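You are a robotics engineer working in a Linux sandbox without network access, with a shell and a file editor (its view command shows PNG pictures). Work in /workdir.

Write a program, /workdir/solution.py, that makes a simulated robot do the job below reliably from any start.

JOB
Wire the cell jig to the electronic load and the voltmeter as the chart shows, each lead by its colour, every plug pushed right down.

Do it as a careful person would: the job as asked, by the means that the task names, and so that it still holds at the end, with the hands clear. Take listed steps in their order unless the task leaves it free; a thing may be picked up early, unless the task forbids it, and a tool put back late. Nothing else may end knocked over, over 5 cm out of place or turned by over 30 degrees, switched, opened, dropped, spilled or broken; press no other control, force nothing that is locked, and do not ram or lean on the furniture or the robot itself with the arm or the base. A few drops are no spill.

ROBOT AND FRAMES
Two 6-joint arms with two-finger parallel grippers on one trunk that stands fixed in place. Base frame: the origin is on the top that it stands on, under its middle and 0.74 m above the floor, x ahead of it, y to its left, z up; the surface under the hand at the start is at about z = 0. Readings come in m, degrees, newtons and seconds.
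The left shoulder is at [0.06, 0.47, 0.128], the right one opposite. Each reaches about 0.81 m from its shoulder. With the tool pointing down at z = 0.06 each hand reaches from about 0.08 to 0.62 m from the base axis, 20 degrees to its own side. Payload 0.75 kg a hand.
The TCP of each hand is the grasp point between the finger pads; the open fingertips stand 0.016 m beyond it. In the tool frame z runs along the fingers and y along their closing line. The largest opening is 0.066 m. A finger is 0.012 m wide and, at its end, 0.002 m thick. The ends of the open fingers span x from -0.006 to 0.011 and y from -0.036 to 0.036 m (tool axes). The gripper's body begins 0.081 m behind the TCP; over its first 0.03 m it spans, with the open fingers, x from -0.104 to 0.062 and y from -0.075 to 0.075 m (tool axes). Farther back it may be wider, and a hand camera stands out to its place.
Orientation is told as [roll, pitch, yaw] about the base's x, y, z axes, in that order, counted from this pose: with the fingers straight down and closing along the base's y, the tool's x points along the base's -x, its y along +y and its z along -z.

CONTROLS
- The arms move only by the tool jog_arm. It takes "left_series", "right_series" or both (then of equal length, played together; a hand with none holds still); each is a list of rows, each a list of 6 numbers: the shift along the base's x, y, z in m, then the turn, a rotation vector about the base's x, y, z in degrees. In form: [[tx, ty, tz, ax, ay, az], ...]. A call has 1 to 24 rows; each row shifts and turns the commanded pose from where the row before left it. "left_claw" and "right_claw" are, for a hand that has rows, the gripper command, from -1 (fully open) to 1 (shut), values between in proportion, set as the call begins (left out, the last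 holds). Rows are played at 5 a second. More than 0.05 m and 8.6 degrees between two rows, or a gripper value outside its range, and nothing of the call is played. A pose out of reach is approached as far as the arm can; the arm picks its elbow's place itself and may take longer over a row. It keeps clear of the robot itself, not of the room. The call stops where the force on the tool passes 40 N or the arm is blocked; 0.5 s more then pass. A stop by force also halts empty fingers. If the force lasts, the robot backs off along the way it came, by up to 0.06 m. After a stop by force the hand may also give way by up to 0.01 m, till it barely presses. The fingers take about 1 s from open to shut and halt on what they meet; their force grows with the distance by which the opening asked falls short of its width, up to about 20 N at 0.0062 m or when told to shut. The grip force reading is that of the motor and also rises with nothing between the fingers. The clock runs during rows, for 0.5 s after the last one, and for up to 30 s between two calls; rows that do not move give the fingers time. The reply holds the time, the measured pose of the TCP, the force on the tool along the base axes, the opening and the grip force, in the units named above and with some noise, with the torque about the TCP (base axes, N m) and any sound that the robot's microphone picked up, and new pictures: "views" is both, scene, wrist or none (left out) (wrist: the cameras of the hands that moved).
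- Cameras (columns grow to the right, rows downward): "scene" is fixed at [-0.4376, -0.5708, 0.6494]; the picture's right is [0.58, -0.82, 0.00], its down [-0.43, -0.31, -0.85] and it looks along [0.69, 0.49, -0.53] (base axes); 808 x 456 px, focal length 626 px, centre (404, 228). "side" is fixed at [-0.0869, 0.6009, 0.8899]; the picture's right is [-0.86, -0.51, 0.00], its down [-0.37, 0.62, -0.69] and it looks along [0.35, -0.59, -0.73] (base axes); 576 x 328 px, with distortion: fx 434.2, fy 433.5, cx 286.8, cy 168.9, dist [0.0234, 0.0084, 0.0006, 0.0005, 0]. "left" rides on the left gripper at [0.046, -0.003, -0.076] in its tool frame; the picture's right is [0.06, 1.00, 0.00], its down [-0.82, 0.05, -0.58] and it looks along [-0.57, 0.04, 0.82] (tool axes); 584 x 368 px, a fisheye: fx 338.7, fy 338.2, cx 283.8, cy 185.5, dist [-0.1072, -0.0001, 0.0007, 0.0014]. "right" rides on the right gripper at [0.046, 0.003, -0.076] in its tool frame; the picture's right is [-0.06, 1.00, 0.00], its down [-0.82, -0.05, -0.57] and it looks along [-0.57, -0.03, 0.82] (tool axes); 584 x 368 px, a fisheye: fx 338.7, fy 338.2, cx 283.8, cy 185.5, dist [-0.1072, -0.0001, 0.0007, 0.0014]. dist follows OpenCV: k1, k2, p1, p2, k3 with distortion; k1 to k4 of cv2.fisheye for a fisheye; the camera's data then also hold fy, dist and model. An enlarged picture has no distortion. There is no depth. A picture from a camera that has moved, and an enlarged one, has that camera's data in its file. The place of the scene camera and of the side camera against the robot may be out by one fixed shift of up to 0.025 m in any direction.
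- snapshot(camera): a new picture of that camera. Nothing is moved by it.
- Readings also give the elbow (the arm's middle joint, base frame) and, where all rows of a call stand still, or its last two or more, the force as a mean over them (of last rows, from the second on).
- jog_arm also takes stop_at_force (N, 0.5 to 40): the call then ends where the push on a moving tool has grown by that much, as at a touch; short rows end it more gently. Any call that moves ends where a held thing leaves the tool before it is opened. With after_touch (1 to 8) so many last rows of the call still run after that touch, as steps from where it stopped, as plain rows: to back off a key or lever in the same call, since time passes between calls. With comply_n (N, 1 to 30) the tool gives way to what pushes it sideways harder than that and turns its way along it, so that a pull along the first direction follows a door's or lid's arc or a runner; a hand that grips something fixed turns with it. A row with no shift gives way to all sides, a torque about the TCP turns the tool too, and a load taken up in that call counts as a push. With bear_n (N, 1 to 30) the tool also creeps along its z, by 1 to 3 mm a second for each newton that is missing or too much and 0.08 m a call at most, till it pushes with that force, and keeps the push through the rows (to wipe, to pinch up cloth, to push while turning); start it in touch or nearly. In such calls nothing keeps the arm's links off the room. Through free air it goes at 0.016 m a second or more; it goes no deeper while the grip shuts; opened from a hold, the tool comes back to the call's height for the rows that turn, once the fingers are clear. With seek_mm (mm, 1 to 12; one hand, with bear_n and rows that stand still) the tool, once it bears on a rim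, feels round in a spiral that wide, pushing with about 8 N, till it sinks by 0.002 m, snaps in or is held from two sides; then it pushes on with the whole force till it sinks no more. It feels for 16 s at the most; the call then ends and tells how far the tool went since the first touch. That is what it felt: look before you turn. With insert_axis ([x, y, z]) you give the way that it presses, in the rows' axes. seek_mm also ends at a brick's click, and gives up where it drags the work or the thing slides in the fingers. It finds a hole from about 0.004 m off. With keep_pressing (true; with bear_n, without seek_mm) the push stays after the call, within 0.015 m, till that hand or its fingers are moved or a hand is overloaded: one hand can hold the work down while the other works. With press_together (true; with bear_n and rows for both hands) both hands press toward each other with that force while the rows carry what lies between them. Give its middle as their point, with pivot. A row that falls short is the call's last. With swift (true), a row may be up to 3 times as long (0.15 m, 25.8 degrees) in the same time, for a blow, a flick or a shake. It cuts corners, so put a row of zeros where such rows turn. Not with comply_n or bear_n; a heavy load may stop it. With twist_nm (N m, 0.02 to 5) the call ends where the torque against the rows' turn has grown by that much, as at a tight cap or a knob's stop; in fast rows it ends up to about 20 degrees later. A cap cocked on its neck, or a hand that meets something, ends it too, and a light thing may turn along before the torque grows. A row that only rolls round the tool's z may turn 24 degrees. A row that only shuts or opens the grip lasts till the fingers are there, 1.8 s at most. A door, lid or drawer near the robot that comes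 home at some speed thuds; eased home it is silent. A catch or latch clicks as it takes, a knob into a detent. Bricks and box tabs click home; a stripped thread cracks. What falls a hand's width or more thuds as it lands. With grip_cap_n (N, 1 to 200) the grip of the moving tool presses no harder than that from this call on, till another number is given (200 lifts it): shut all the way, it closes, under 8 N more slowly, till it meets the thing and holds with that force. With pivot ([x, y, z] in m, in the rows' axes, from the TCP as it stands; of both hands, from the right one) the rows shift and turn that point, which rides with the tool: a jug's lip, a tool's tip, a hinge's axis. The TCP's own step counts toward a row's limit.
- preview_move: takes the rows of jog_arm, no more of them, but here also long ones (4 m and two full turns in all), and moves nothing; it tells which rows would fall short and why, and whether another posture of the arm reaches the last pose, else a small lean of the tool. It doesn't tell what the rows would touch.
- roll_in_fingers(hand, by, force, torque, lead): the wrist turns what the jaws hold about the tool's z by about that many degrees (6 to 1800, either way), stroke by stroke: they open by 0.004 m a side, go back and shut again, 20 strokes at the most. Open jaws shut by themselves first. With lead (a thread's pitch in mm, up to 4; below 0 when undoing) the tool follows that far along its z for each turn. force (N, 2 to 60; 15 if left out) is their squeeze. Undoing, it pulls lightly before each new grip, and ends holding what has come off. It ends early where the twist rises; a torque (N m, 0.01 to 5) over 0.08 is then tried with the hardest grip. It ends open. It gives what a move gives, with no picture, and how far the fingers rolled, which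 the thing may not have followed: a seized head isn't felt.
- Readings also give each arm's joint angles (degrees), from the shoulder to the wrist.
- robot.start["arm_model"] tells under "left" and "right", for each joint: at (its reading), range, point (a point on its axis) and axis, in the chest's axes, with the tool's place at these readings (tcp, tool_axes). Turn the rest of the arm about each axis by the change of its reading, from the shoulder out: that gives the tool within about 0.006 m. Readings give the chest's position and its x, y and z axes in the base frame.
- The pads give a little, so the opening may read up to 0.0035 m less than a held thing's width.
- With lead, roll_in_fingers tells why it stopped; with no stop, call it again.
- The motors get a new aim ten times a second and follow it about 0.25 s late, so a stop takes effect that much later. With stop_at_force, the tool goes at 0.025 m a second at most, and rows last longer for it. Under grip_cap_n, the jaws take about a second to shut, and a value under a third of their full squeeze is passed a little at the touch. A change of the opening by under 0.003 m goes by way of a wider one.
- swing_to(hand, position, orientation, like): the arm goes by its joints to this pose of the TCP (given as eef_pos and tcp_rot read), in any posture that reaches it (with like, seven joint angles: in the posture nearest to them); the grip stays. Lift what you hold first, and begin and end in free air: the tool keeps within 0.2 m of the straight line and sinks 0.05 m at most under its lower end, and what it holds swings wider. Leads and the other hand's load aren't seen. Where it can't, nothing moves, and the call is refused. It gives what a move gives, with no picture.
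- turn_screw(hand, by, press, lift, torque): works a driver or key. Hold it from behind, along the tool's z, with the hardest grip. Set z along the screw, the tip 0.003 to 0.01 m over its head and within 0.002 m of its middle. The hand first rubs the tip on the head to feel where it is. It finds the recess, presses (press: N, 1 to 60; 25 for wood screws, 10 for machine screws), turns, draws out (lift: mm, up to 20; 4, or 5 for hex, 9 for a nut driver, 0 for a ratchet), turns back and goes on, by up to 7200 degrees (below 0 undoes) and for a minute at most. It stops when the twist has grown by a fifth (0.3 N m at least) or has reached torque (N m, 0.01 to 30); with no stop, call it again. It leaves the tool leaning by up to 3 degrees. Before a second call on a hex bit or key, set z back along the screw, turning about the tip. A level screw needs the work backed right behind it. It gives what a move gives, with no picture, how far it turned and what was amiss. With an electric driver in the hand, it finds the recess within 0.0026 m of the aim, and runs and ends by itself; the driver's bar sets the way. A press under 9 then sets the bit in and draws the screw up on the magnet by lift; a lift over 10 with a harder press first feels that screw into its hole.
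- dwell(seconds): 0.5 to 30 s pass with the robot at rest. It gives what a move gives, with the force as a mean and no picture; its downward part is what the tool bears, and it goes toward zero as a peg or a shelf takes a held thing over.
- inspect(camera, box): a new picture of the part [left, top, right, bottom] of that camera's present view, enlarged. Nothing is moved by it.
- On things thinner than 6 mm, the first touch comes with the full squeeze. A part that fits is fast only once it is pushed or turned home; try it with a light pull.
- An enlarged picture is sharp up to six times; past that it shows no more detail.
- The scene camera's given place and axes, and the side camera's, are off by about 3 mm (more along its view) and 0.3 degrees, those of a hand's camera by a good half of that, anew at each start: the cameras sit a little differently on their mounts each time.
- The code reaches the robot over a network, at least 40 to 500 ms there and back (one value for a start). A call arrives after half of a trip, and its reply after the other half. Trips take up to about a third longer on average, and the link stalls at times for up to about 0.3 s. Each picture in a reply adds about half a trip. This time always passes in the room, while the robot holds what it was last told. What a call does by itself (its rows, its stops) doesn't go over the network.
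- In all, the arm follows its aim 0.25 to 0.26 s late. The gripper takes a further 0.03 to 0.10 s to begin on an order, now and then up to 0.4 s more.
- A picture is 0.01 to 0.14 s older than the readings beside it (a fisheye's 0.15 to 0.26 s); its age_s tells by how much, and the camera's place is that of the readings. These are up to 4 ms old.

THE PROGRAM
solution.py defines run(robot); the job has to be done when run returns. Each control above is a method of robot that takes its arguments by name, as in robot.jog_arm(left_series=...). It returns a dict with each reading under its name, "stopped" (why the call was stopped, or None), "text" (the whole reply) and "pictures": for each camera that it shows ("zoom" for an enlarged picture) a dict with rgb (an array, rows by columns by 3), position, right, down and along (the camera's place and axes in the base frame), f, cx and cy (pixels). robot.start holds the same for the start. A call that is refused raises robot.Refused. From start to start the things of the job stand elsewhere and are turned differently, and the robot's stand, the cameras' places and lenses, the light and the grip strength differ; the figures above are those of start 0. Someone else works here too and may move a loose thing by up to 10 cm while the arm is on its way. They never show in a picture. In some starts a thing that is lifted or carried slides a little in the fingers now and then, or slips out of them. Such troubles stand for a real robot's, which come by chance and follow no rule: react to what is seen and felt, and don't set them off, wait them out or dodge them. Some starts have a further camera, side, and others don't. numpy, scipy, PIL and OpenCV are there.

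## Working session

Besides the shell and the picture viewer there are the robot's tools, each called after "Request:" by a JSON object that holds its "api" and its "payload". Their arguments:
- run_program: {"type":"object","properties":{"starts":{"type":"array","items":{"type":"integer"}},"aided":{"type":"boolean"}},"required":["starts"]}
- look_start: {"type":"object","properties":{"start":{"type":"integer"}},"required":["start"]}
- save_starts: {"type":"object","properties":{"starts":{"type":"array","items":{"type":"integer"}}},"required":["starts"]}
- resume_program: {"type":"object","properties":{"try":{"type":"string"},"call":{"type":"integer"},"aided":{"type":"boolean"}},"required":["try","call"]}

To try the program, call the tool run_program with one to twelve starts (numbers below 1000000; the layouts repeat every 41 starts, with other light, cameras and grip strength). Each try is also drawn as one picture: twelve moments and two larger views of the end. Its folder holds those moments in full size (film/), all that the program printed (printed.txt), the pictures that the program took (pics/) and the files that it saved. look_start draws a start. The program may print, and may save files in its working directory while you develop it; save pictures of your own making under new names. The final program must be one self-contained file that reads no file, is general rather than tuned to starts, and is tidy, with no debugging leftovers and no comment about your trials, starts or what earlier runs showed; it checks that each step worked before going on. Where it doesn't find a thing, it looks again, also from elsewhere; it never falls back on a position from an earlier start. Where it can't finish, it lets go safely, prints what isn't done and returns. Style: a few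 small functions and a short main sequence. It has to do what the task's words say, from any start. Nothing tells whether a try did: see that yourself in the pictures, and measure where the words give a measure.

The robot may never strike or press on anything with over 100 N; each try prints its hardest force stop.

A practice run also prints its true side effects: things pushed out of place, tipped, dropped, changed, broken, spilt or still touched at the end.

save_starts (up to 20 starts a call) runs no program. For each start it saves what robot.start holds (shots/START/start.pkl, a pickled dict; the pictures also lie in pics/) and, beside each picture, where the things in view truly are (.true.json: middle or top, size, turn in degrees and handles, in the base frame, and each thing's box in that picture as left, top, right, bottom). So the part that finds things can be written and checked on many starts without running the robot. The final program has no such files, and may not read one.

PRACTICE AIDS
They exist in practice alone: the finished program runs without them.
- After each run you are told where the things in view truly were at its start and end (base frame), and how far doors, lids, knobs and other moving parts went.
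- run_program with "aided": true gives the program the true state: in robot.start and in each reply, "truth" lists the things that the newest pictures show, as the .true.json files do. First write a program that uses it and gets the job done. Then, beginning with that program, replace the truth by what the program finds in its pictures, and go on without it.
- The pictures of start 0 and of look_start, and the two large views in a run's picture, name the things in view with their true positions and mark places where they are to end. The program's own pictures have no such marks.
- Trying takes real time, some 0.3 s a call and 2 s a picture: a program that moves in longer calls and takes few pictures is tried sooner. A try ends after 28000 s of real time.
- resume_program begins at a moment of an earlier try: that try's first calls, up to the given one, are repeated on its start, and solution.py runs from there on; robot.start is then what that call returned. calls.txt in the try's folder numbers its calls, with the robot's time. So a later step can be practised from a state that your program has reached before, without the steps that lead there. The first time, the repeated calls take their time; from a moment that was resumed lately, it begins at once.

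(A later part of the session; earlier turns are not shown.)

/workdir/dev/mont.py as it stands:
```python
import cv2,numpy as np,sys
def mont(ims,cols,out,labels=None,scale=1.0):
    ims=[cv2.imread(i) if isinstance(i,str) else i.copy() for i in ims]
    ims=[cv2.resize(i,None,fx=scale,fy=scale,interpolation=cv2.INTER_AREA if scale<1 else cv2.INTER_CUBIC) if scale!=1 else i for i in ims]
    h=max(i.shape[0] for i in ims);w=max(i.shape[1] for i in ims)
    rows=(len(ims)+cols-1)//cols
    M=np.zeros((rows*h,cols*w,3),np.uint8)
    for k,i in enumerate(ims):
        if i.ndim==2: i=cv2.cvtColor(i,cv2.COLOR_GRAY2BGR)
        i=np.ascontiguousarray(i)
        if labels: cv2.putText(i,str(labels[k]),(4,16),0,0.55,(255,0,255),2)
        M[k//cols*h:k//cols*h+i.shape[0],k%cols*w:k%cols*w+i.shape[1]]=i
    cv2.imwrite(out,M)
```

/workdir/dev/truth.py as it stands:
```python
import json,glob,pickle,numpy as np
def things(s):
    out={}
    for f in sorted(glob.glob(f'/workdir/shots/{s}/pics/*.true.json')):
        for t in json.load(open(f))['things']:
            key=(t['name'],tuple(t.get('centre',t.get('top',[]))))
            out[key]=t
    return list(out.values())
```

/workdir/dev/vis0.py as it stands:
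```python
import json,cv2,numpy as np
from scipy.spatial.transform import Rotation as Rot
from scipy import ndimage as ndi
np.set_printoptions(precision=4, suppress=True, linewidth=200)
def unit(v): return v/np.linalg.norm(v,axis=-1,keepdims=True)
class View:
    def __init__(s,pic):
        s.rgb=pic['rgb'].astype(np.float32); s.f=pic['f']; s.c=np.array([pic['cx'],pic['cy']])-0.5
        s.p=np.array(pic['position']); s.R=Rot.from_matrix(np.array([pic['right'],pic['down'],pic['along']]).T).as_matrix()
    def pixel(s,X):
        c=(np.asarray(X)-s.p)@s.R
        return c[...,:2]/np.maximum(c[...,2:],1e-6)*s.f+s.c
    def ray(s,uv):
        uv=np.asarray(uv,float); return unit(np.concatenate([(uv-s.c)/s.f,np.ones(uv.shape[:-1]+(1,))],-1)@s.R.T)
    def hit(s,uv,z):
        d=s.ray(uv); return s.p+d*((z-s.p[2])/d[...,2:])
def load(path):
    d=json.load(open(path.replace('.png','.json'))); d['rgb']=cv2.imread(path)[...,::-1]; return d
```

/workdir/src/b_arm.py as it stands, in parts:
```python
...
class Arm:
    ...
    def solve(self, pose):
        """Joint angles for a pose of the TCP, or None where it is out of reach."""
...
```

View /workdir/dev/v/a.png

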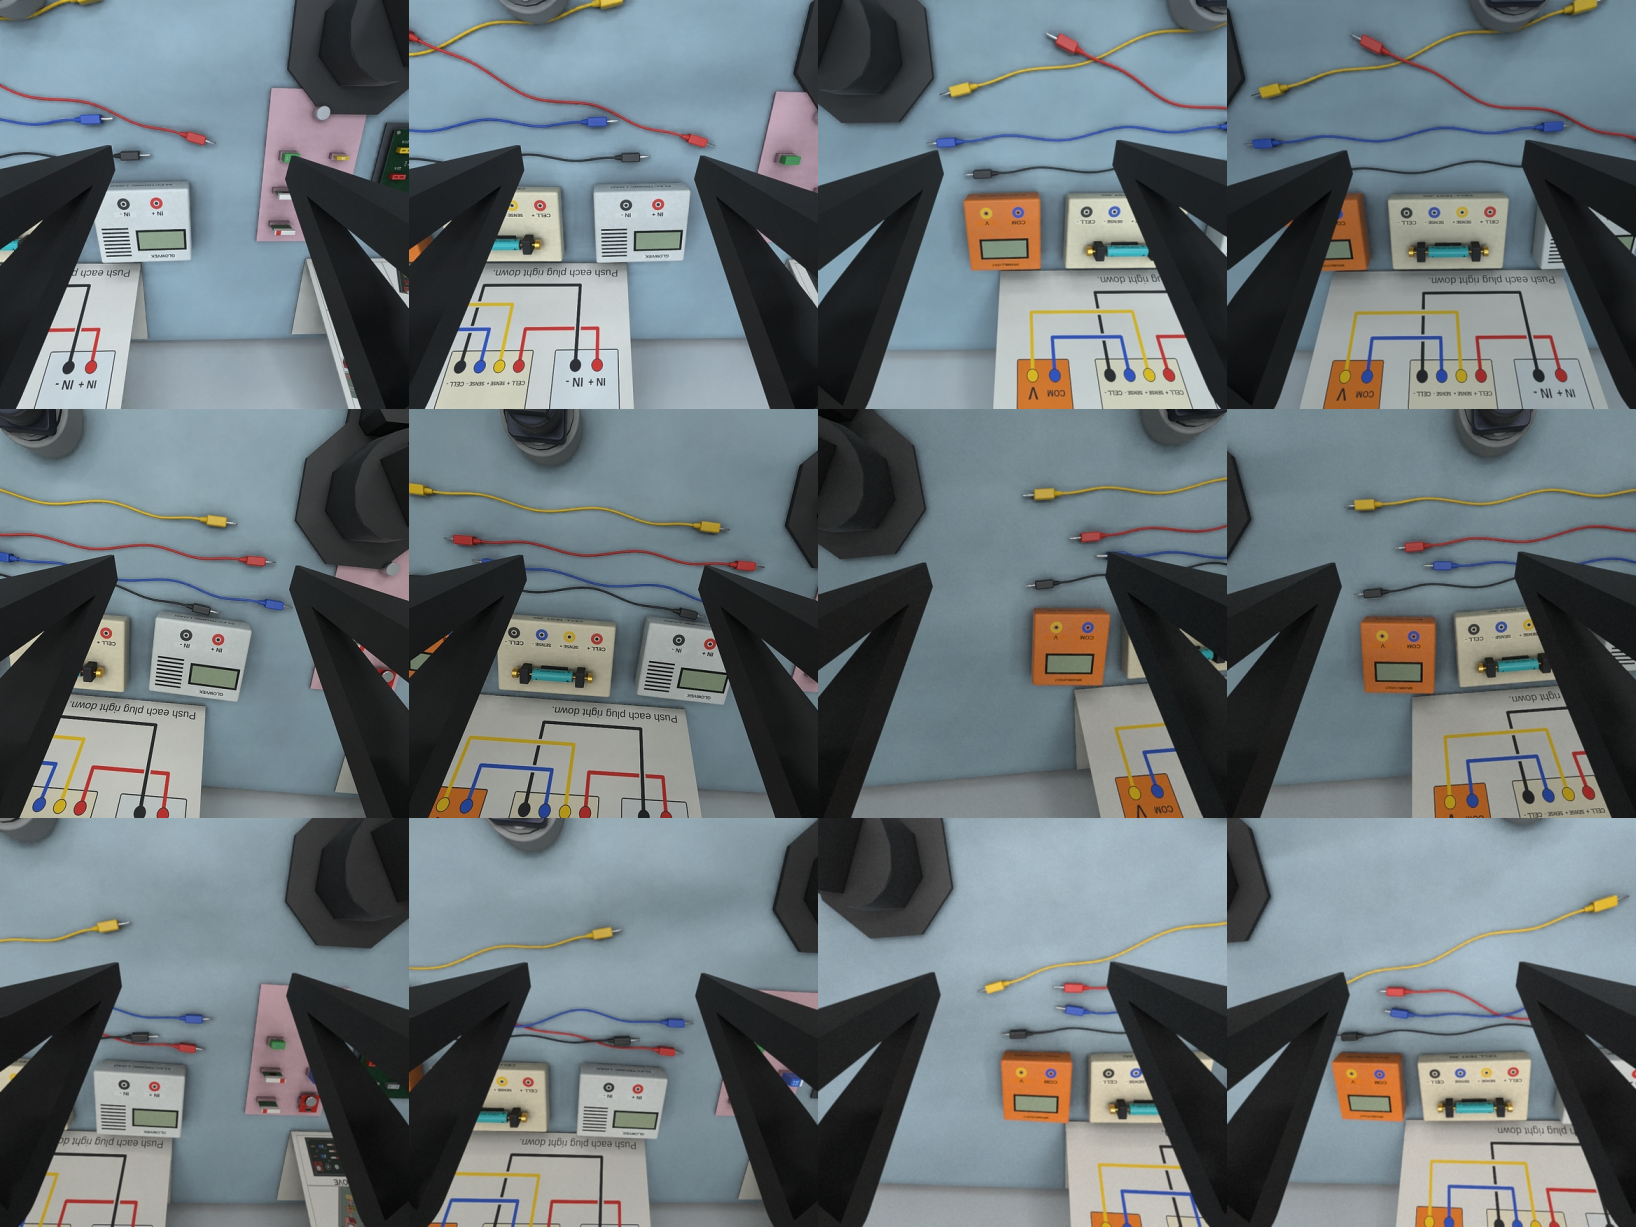

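```bash
cd /workdir/dev; python3 -c "
from vis0 import *
from mont import *
from truth import *
out=[]
for s in range(40):
    T=things(s); c=[t for t in T if t['name']=='wiring chart']
    if c: x,y,_=c[0]['centre']
    else:
        v=[t for t in T if t['name'] in('bench voltmeter','electronic load')][0]; x=v['centre'][0]+.19; y=v['centre'][1]+(.21 if 'volt' in v['name'] else -.21)
    best=None
    for cam in('scene','side'):
        v=View(load(f'../shots/{s}/pics/000_{cam}.png'))
        H,Y=np.meshgrid(np.linspace(1,0,150),np.linspace(.22,-.22,220),indexing='ij')
        uv=v.pixel(np.stack([x-.096+H*.14,y+Y,H*.265],-1)).astype(np.float32)
        im=cv2.remap(v.rgb,uv[...,0],uv[...,1],cv2.INTER_LINEAR); sc=(im.mean(2)>.6*np.percentile(im,90)).mean()-.15*(v.p[0]>.3)
        if best is None or sc>best[0]: best=sc,im
    out.append((best[1]*220/np.percentile(best[1],95)).clip(0,255).astype(np.uint8)[...,::-1])
mont(out,8,'v/a.png',list(range(40)))
def tri(obs):
    A=0;b=0
    for s,uv in obs:
        v=View(load(f'../shots/{s}/pics/000_scene.png')); d=v.ray(uv); M=np.eye(3)-np.outer(d,d); A=A+M; b=b+M@v.p
    return np.linalg.solve(A,b)
print(tri([(0,(244,293)),(1,(222,120)),(2,(608,343)),(3,(517,291)),(5,(326,320)),(7,(253,285))]))
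for s,uv in[(0,(88,0)),(3,(707,0)),(7,(15,5)),(9,(658,0))]:
    v=View(load(f'../shots/{s}/pics/000_scene.png')); d=v.ray(uv); print(v.p-d*v.p[1]/d[1])
v=View(load(f'../shots/6/pics/000_scene.png')); print(v.hit([[440,386],[502,386],[471,355]],0.03))
"
```

```text
Traceback (most recent call last):
  File "<string>", line 10, in <module>
    v=[t for t in T if t['name'] in('bench voltmeter','electronic load')][0]; x=v['centre'][0]+.19; y=v['centre'][1]+(.21 if 'volt' in v['name'] else -.21)
      ~~~~~~~~~~~~~~~~~~~~~~~~~~~~~~~~~~~~~~~~~~~~~~~~~~~~~~~~~~~~~~~~~~~^^^
IndexError: list index out of range
```

View /workdir/dev/v/a.png

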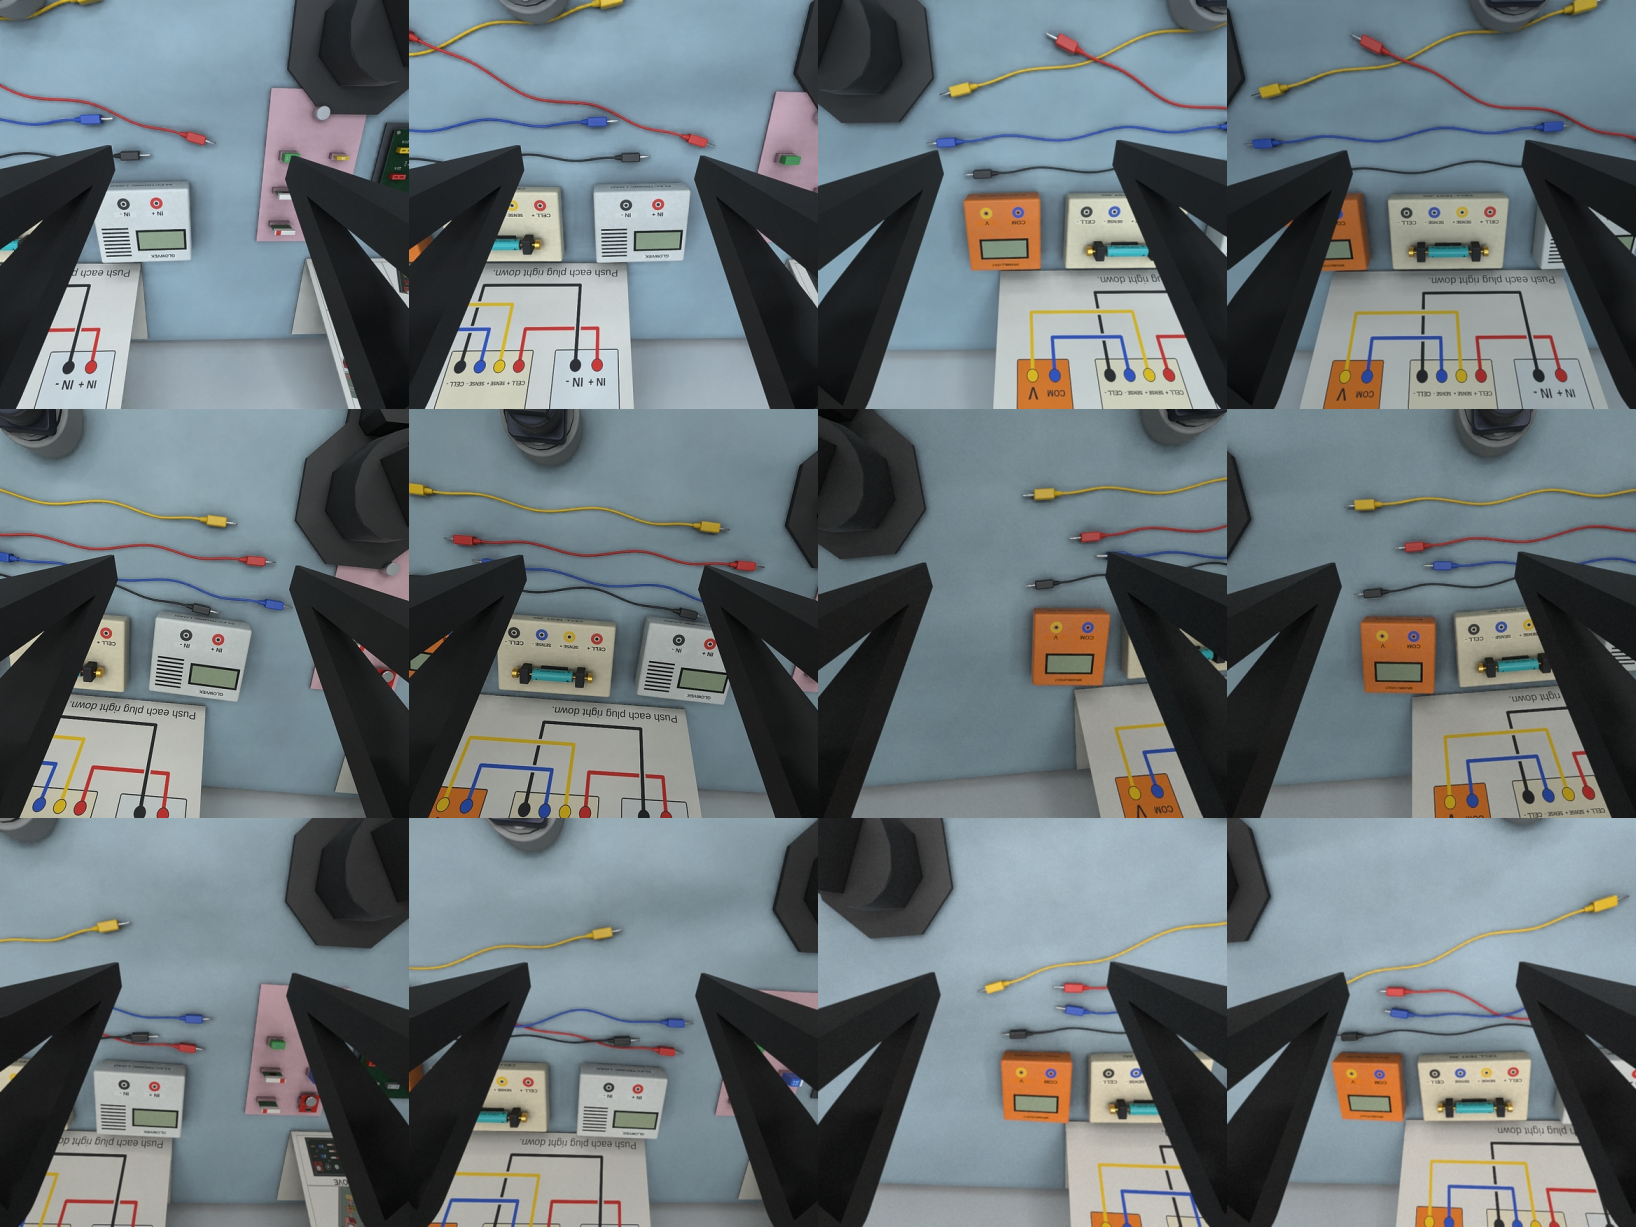

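```bash
cd /workdir/dev; rm v/a.png; python3 -c "
from vis0 import *
from mont import *
from truth import *
out=[]
for s in range(12,40):
    T=things(s); c=[t for t in T if t['name']=='wiring chart']
    if c: x,y,_=c[0]['centre']
    else:
        v=[t for t in T if t['name'] in('bench voltmeter','electronic load')][0]; x=v['centre'][0]+.19; y=v['centre'][1]+(.21 if 'volt' in v['name'] else -.21)
    best=None
    for cam in('scene','side'):
        v=View(load(f'../shots/{s}/pics/000_{cam}.png'))
        H,Y=np.meshgrid(np.linspace(1,0,150),np.linspace(.22,-.22,220),indexing='ij')
        uv=v.pixel(np.stack([x-.096+H*.14,y+Y,H*.265],-1)).astype(np.float32)
        im=cv2.remap(v.rgb,uv[...,0],uv[...,1],cv2.INTER_LINEAR); sc=(im.mean(2)>.6*np.percentile(im,90)).mean()-.15*(v.p[0]>.3)
        if best is None or sc>best[0]: best=sc,im
    out.append((best[1]*220/np.percentile(best[1],95)).clip(0,255).astype(np.uint8)[...,::-1])
mont(out,7,'v/a.png',list(range(12,40)))
def tri(obs):
    A=0;b=0
    for s,uv in obs:
        v=View(load(f'../shots/{s}/pics/000_scene.png')); d=v.ray(uv); M=np.eye(3)-np.outer(d,d); A=A+M; b=b+M@v.p
    return np.linalg.solve(A,b)
print(tri([(0,(244,293)),(1,(222,120)),(2,(608,343)),(3,(517,291)),(5,(326,320)),(7,(253,285))]))
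for s,uv in[(0,(88,0)),(3,(707,0)),(7,(15,5)),(9,(658,0))]:
    v=View(load(f'../shots/{s}/pics/000_scene.png')); d=v.ray(uv); print(v.p-d*v.p[1]/d[1])
v=View(load(f'../shots/6/pics/000_scene.png')); print(v.hit([[440,386],[502,386],[471,355]],0.03))
"
```

```text
[ 0.0001 -0.0027  0.1244]
[-0.1231  0.      0.5252]
[-0.1246  0.      0.4948]
[-0.1583  0.      0.5261]
[-0.12    0.      0.4892]
[[ 0.008   0.0379  0.03  ]
 [-0.0121 -0.066   0.03  ]
 [ 0.0483 -0.0257  0.03  ]]
```

View /workdir/dev/v/a.png

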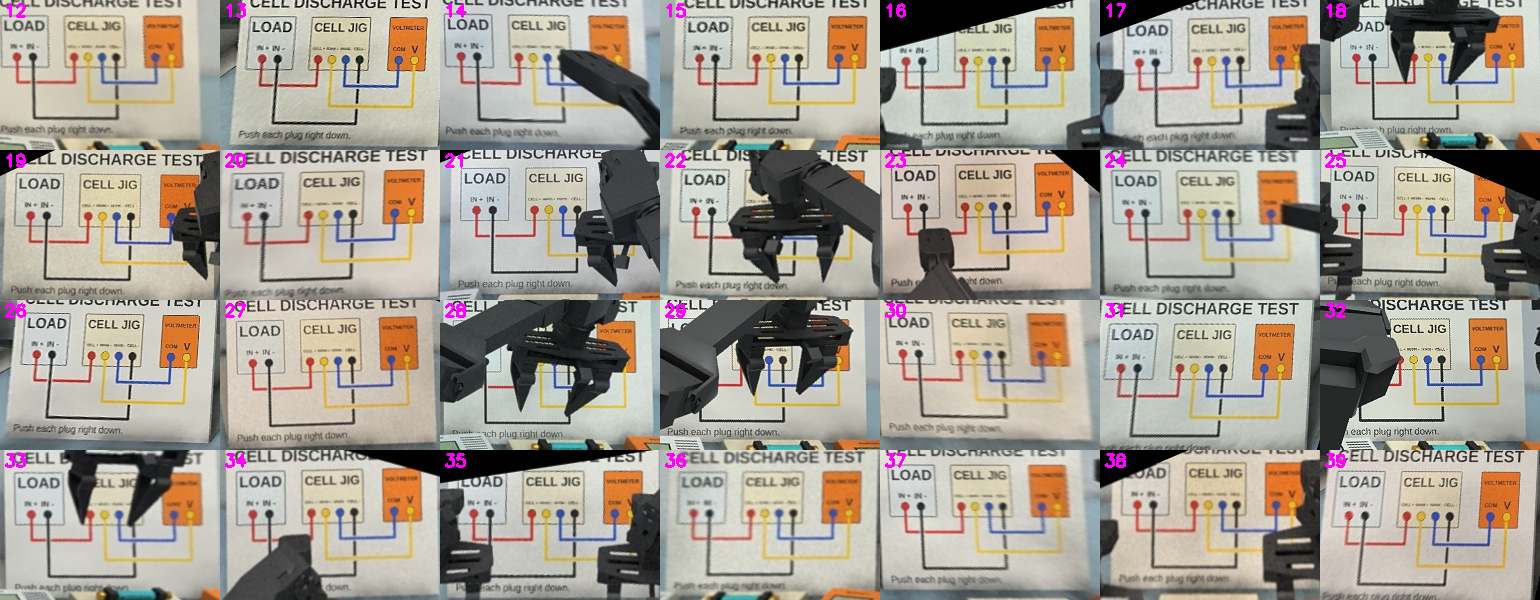

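```bash
cd /workdir && ls && ls src dev runs && cat src/a_head.py && cat src/b_arm.py
```

```text
dev
pics
runs
shots
solution.py
src
start0
dev:
base0.py
cal1.py
cam.py
fit0.py
fit1.py
lib1.py
mont.py
truth.py
v
vis0.py

runs:
003_start1
004_start1
005_start1
006_start1
007_start1
008_start0
008_start14
008_start23
008_start26
008_start39
008_start4
008_start6
008_start9

src:
a_head.py
b_arm.py
"""Wire the cell jig to the electronic load and the voltmeter with four banana leads.

A lying plug is taken with the hand leaning back, so that a quarter turn stands it upright.
The hand camera then measures plug and socket ring together and steers the pin into the hole.
"""
import itertools
from dataclasses import dataclass

import cv2
import numpy as np
from scipy import ndimage
from scipy.spatial.transform import Rotation

UP = np.array([0.0, 0.0, 1.0])
TOOL_DOWN = np.diag([-1.0, 1.0, -1.0])


# ---------------------------------------------------------------- geometry

def unit(v):
    return v / np.linalg.norm(v, axis=-1, keepdims=True)


def about(axis, degrees):
    """Rotation matrix about the x, y or z axis."""
    i, j = {"x": (1, 2), "y": (2, 0), "z": (0, 1)}[axis]
    c, s = np.cos(np.radians(degrees)), np.sin(np.radians(degrees))
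    m = np.eye(3)
    m[i, i], m[i, j], m[j, i], m[j, j] = c, -s, s, c
    return m


def turn_between(a, b):
    """Rotation vector in degrees that takes the axes a to the axes b."""
    return Rotation.from_matrix(b @ a.T).as_rotvec(degrees=True)


def swing(a, b):
    """The smallest rotation that takes the direction a to the direction b."""
    return Rotation.align_vectors([b], [a])[0].as_matrix()


def heading(v):
    return np.degrees(np.arctan2(v[1], v[0]))


def tool_axes(azimuth, pitch):
    """Fingers toward the azimuth, `pitch` degrees below level: 90 is down, more leans back."""
    return about("z", azimuth) @ about("y", pitch - 90) @ TOOL_DOWN


@dataclass
class Pose:
    p: np.ndarray
    R: np.ndarray

    def __matmul__(self, other):
        return Pose(self.p + self.R @ other.p, self.R @ other.R)

    def inverse(self):
        return Pose(-self.p @ self.R, self.R.T)

    def shifted(self, shift):
        return Pose(self.p + shift, self.R)

    def to_base(self, points):
        return self.p + np.asarray(points) @ self.R.T

    def to_local(self, points):
        return (np.asarray(points) - self.p) @ self.R


class Setback(Exception):
    """A step did not work out."""


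# ---------------------------------------------------------------- arms

UPPER_ARM, UPPER_ARM_LEAN, FOREARM, HAND = 0.3059, 11.23, 0.3, 0.1997
WRIST_TO_TOOL = about("y", 90)
JOINT_LOW = np.array([-172, -100, 18, -172, -102, -173])
JOINT_HIGH = np.array([172, 68, 160, 172, 123, 173])
FULL_OPENING = 0.066


class Arm:
    """One arm: its readings, the pose it was last told (`aim`) and its moves."""

    def __init__(self, robot, name):
        self.robot, self.name = robot, name
        self.side = 1 if name == "left" else -1
        self.shoulder = np.add(robot.start["chest position"], robot.start["arm_model"][name]["point"][1])
        self.read(robot.start)
        self.aim = self.pose

    def read(self, reply):
        turn = Rotation.from_euler("xyz", reply[self.name + "_tcp_rot"], degrees=True)
        self.pose = Pose(np.array(reply[self.name + "_eef_pos"]), turn.as_matrix() @ TOOL_DOWN)
        self.joints = np.delete(reply[self.name + "_joint angles"], 2)
        self.joints[[0, 3, 5]] *= -self.side
        self.width = reply[self.name + "_width"]
        self.force = np.array(reply[self.name + "_force"])
        self.heard = str(reply.get("heard", ""))

    @staticmethod
    def axes_at(q):
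        return (about("z", q[0]) @ about("y", q[1] + q[2] - 90) @ about("x", q[3])
                @ about("y", q[4]) @ about("x", q[5]) @ WRIST_TO_TOOL)

    def solve(self, pose):
        """Joint angles for a pose of the TCP, or None where it is out of reach."""
        wrist = pose.p - HAND * pose.R[:, 2] - self.shoulder
        span = np.linalg.norm(wrist)
        if not 0.1 < span < UPPER_ARM + FOREARM:
            return None
        rise = np.degrees(np.arcsin(wrist[2] / span))
        upper, fore = (np.degrees(np.arccos((span ** 2 + a ** 2 - b ** 2) / (2 * span * a)))
                       for a, b in ((UPPER_ARM, FOREARM), (FOREARM, UPPER_ARM)))
        waist, shoulder = heading(wrist), 90 - rise - upper - UPPER_ARM_LEAN
        rest = (about("z", waist) @ about("y", fore - rise)).T @ pose.R @ WRIST_TO_TOOL.T
        hand = np.arctan2(rest[1, 0], -rest[2, 0]), np.arccos(rest[0, 0]), np.arctan2(rest[0, 1], rest[0, 2])
        q = np.r_[waist, shoulder, fore - rise + 90 - shoulder, np.degrees(hand)]
        return q if np.all((q > JOINT_LOW) & (q < JOINT_HIGH)) else None

    def play(self, poses, opening=None):
        """Lead the aim through the poses. False where the arm was stopped or fell short."""
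        claw = {} if opening is None else {self.name + "_claw": 1 - 2 * opening / FULL_OPENING}
        for first in range(0, len(poses), 24):
            part = poses[first:first + 24]
            rows = [np.r_[b.p - a.p, turn_between(a.R, b.R)].tolist() for a, b in zip([self.aim] + part, part)]
            reply = self.robot.jog_arm(**{self.name + "_series": rows}, **claw)
            self.read(reply)
            self.aim = part[-1]
            if reply["stopped"] or np.linalg.norm(self.aim.p - self.pose.p) > 0.035:
                self.aim = self.pose
                return False
        return True

    def line(self, start, goal, step):
        """Poses along a straight line. A wide turn goes the way that the joints can follow."""
        turn = turn_between(start.R, goal.R)
        q0, q1 = self.solve(start), self.solve(goal)
        by_joints = np.linalg.norm(turn) > 25 and q0 is not None and q1 is not None
        count = max(1, int(np.ceil(np.linalg.norm(goal.p - start.p) / step)))
        while True:
            poses = [Pose(start.p + t * (goal.p - start.p),
                          self.axes_at(q0 + t * (q1 - q0)) if by_joints
                          else Rotation.from_rotvec(t * turn, degrees=True).as_matrix() @ start.R)
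                     for t in np.arange(1, count + 1) / count]
            if all(np.linalg.norm(turn_between(a.R, b.R)) < 8.4 for a, b in zip([start] + poses, poses)):
                return poses
            count += 1

    def move(self, *goals, step=0.04, opening=None):
        legs = zip((self.aim,) + goals, goals)
        return self.play([pose for a, b in legs for pose in self.line(a, b, step)], opening)

    def corrected(self, goal):
        """The aim that brings the tool to the goal if it keeps trailing as it does now."""
        return Pose(goal.p + self.aim.p - self.pose.p, goal.R @ self.pose.R.T @ self.aim.R)

    def grip(self, opening):
        self.play([self.aim], opening)

    def look(self, box):
        return View(self.robot.inspect(camera=self.name, box=list(box))["pictures"]["zoom"])
```

```bash
cd /workdir && cat dev/vis0.py && cat dev/fit1.py && cat dev/mont.py && cat dev/truth.py && cat solution.py | tail -40
```

```text
import json,cv2,numpy as np
from scipy.spatial.transform import Rotation as Rot
from scipy import ndimage as ndi
np.set_printoptions(precision=4, suppress=True, linewidth=200)
def unit(v): return v/np.linalg.norm(v,axis=-1,keepdims=True)
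class View:
    def __init__(s,pic):
        s.rgb=pic['rgb'].astype(np.float32); s.f=pic['f']; s.c=np.array([pic['cx'],pic['cy']])-0.5
        s.p=np.array(pic['position']); s.R=Rot.from_matrix(np.array([pic['right'],pic['down'],pic['along']]).T).as_matrix()
    def pixel(s,X):
        c=(np.asarray(X)-s.p)@s.R
        return c[...,:2]/np.maximum(c[...,2:],1e-6)*s.f+s.c
    def ray(s,uv):
        uv=np.asarray(uv,float); return unit(np.concatenate([(uv-s.c)/s.f,np.ones(uv.shape[:-1]+(1,))],-1)@s.R.T)
    def hit(s,uv,z):
        d=s.ray(uv); return s.p+d*((z-s.p[2])/d[...,2:])
def load(path):
    d=json.load(open(path.replace('.png','.json'))); d['rgb']=cv2.imread(path)[...,::-1]; return d
from vis0 import *
D=dict(L=0.030,W=0.014,r=0.0025,tip=0.032,end=0.0253,b0=0.0047,b1=0.0031,pr=0.002,tr=0.0016)
RING=0.0096
def tone(rgb,colour):
    r,g,b=np.moveaxis(np.log(rgb+8),-1,0)
    if colour=='red': return r-g-0.5*np.maximum(g-b,0)
    if colour=='yellow': return g-b-2*np.maximum(r-g-0.2,0)
    if colour=='blue': return b-(r+g)/2
    return -np.maximum(np.maximum(r,g),b)
def ring_outline(e):
    a=np.linspace(0,2*np.pi,90,endpoint=False)
    out=np.c_[np.cos(a),np.sin(a),0*a]
    X=RING*out; n=unit(np.cross(np.cross([0,0,1],out),e-X))
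    return X,n,np.zeros(90,bool)
def plug_outline(e):
    r=D['r']; Z=np.array([0,0,1.])
    C=np.array([[x,y,z] for x in(-1,1) for y in(-1,1) for z in(-1,1)])*(np.array([D['W'],D['W'],D['L']])/2-r)
    w=unit(-e); side=unit(np.cross(Z,e)); v=np.cross(side,w); d=C-e
    hull=cv2.convexHull((np.c_[d@side,d@v]/(d@w)[:,None]).astype(np.float32),returnPoints=False)[:,0]
    A=C[hull]; B=np.roll(A,-1,0); N=unit(np.cross(A-e,B-e)); N*=np.sign(N@e)[:,None]
    S=[]
    for a,b,n,n2 in zip(A,B,N,np.roll(N,-1,0)):
        k=int(np.linalg.norm(np.cross(b-a,w))/0.0008)
        S+=[(a+t*(b-a)+r*n,n,0) for t in (np.arange(k)+.5)/max(k,1)]
        k=int(np.linalg.norm(n2-n)*3)
        S+=[(b+r*m,m,0) for m in (unit(n+t*(n2-n)) for t in (np.arange(k)+.5)/max(k,1))]
    S=[s for s in S if abs(s[0]@side)>(0.005 if s[1][2]<0 else 0.0022)]
    for s in(-side,side):
        a=-Z*D['L']/2+s*D['b0']; b=-Z*D['end']+s*D['b1']
        n=unit(np.cross(a-e,b-e)); n*=np.sign(n@s)
        S+=[(a+t*(b-a),n,0) for t in np.linspace(.3,.85,5)]
        for y in(.0024,.00255,.0027):
            x=-Z*D['end']+s*y+unit(e*[1,1,0])*np.sqrt(D['b1']**2-y*y)*np.sign(e[2]+D['end']); S.append((x,unit(np.cross(side,e-x)),0))
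        S+=[(Z*z+s*D['pr'],s,1) for z in np.linspace(.021,.029,5)]
    c=Z*(D['tip']-D['tr']); up=unit(np.cross(side,c-e))
    for a in np.linspace(-.8,.8,9):
        n=np.cos(a)*up+np.sin(a)*side; S.append((c+D['tr']*n,n,1))
    X,M,metal=map(np.array,zip(*S))
    return X,M,metal>0
def edges(view,X,N,metal,colour,reach):
    uv=view.pixel(X); nc=N@view.R; scale=view.f/(((X-view.p)@view.R[:,2])*np.linalg.norm(nc[:,:2],axis=1)); n2=unit(nc[:,:2])
    k=int(max(2.5,reach*np.median(scale))*2); s=np.arange(-k-6,k+7)/2
    P=(uv[:,None]+s[None,:,None]*n2[:,None]).astype(np.float32)
    t=np.c_[-n2[:,1],n2[:,0]].astype(np.float32)[:,None]
    prof=sum(cv2.remap(view.rgb,*np.moveaxis(P+j*t,-1,0),cv2.INTER_CUBIC,borderMode=cv2.BORDER_REPLICATE) for j in(-1,0,1)).clip(0)/3
    T=tone(prof,colour); drop=T[:,:-12]-T[:,12:]; drop[metal]=.4
    G=np.linalg.norm(ndi.gaussian_filter1d(prof,2,axis=1,order=1),axis=2)[:,6:-6]
    score=G/(prof.mean(2)[:,6:-6]+20)*np.clip(drop,0,.4)*np.exp(-.5*(s[6:-6]/(k/2))**2)
    peak=(G>=np.roll(G,1,1))&(G>np.roll(G,-1,1)); peak[:,[0,-1]]=False
    j=np.argmax(score*peak,1).clip(1,2*k-1); i=np.arange(len(j))
    a,b,c=G[i,j-1],G[i,j],G[i,j+1]; off=s[6:-6][j]+0.25*(a-c)/np.minimum(a-2*b+c,-1e-6)
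    outside=prof[i,j+12].max(1)
    h,w=view.rgb.shape[:2]
    ok=(drop[i,j]>0.15)&peak[i,j]&(b>1)&(outside>0.4*np.percentile(outside,80)+12)&(uv>3).all(1)&(uv<[w-4,h-4]).all(1)
    return off*ok/scale,ok,uv+(off*ok)[:,None]*n2,scale
def fit(view,outline,colour,p,R,reaches=(.003,.002,.001,.0005,0,0),slack=0.1,dbg=None,lock=0):
    R0=R.copy()
    for reach in reaches:
        X,N,metal=outline((view.p-p)@R); X=p+X@R.T; N=N@R.T; d,ok,uv,scale=edges(view,X,N,metal,colour,reach)
        J=np.c_[N,np.cross(X-p,N)]; sig=max(reach/4,0.5/np.median(scale),0.00008); w=ok*1.0
        w0=Rot.from_matrix(R0@R.T).as_rotvec(); Pm=np.diag([1/.02**2]*3+[1/slack**2]*3); Pm[3:,3:]+=lock*np.outer(R0[:,1],R0[:,1])
        for _ in range(5):
            H=J.T@(J*w[:,None])/sig**2/4+Pm
            x=np.linalg.solve(H,J.T@(d*w)/sig**2/4+Pm@np.r_[0,0,0,w0]); res=d-J@x; w=ok/(1+(res/sig)**2)
        p=p+x[:3]; R=Rot.from_rotvec(x[3:]).as_matrix()@R
    if dbg is not None:
        for q,o,e in zip(uv,ok,res*scale): cv2.circle(dbg,tuple(np.round(q*16).astype(int).tolist()),16,(0,255,0) if o and abs(e)<.7 else (255,0,255) if o else (255,255,0),-1,cv2.LINE_AA,4)
    return p,R,np.mean(w),np.linalg.inv(H),(res)[ok]
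import cv2,numpy as np,sys
def mont(ims,cols,out,labels=None,scale=1.0):
    ims=[cv2.imread(i) if isinstance(i,str) else i.copy() for i in ims]
    ims=[cv2.resize(i,None,fx=scale,fy=scale,interpolation=cv2.INTER_AREA if scale<1 else cv2.INTER_CUBIC) if scale!=1 else i for i in ims]
    h=max(i.shape[0] for i in ims);w=max(i.shape[1] for i in ims)
    rows=(len(ims)+cols-1)//cols
    M=np.zeros((rows*h,cols*w,3),np.uint8)
    for k,i in enumerate(ims):
        if i.ndim==2: i=cv2.cvtColor(i,cv2.COLOR_GRAY2BGR)
        i=np.ascontiguousarray(i)
        if labels: cv2.putText(i,str(labels[k]),(4,16),0,0.55,(255,0,255),2)
        M[k//cols*h:k//cols*h+i.shape[0],k%cols*w:k%cols*w+i.shape[1]]=i
    cv2.imwrite(out,M)
import json,glob,pickle,numpy as np
def things(s):
    out={}
    for f in sorted(glob.glob(f'/workdir/shots/{s}/pics/*.true.json')):
        for t in json.load(open(f))['things']:
            key=(t['name'],tuple(t.get('centre',t.get('top',[]))))
            out[key]=t
    return list(out.values())
        by_joints = np.linalg.norm(turn) > 25 and q0 is not None and q1 is not None
        count = max(1, int(np.ceil(np.linalg.norm(goal.p - start.p) / step)))
        while True:
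            poses = [Pose(start.p + t * (goal.p - start.p),
                          self.axes_at(q0 + t * (q1 - q0)) if by_joints
                          else Rotation.from_rotvec(t * turn, degrees=True).as_matrix() @ start.R)
                     for t in np.arange(1, count + 1) / count]
            if all(np.linalg.norm(turn_between(a.R, b.R)) < 8.4 for a, b in zip([start] + poses, poses)):
                return poses
            count += 1

    def move(self, *goals, step=0.04, opening=None):
        legs = zip((self.aim,) + goals, goals)
        return self.play([pose for a, b in legs for pose in self.line(a, b, step)], opening)

    def corrected(self, goal):
        """The aim that brings the tool to the goal if it keeps trailing as it does now."""
        return Pose(goal.p + self.aim.p - self.pose.p, goal.R @ self.pose.R.T @ self.aim.R)

    def grip(self, opening):
        self.play([self.aim], opening)

    def look(self, box):
        return View(self.robot.inspect(camera=self.name, box=list(box))["pictures"]["zoom"])


def View(p): return p
def run(robot):
    import json
    f=open('log.txt','w')
    A=[Arm(robot,'left'),Arm(robot,'right')]
    look=lambda a,x,y:Pose(np.array([x,y,0.34]),tool_axes(0,106))
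    for a in sorted(A,key=lambda a:-a.side*a.pose.p[1]):
        g=look(a,0.17,a.side*0.24); ok=a.move(g); print(ok,a.solve(g),a.joints,file=f)
    for a in A:
        a.look([100,0,468,368])
        g=look(a,0.17,a.side*0.10); ok=a.move(g); print(ok,a.solve(g),a.joints,file=f)
        a.look([100,0,468,368])
        a.move(look(a,0.17,a.side*0.24))
    f.close()
```

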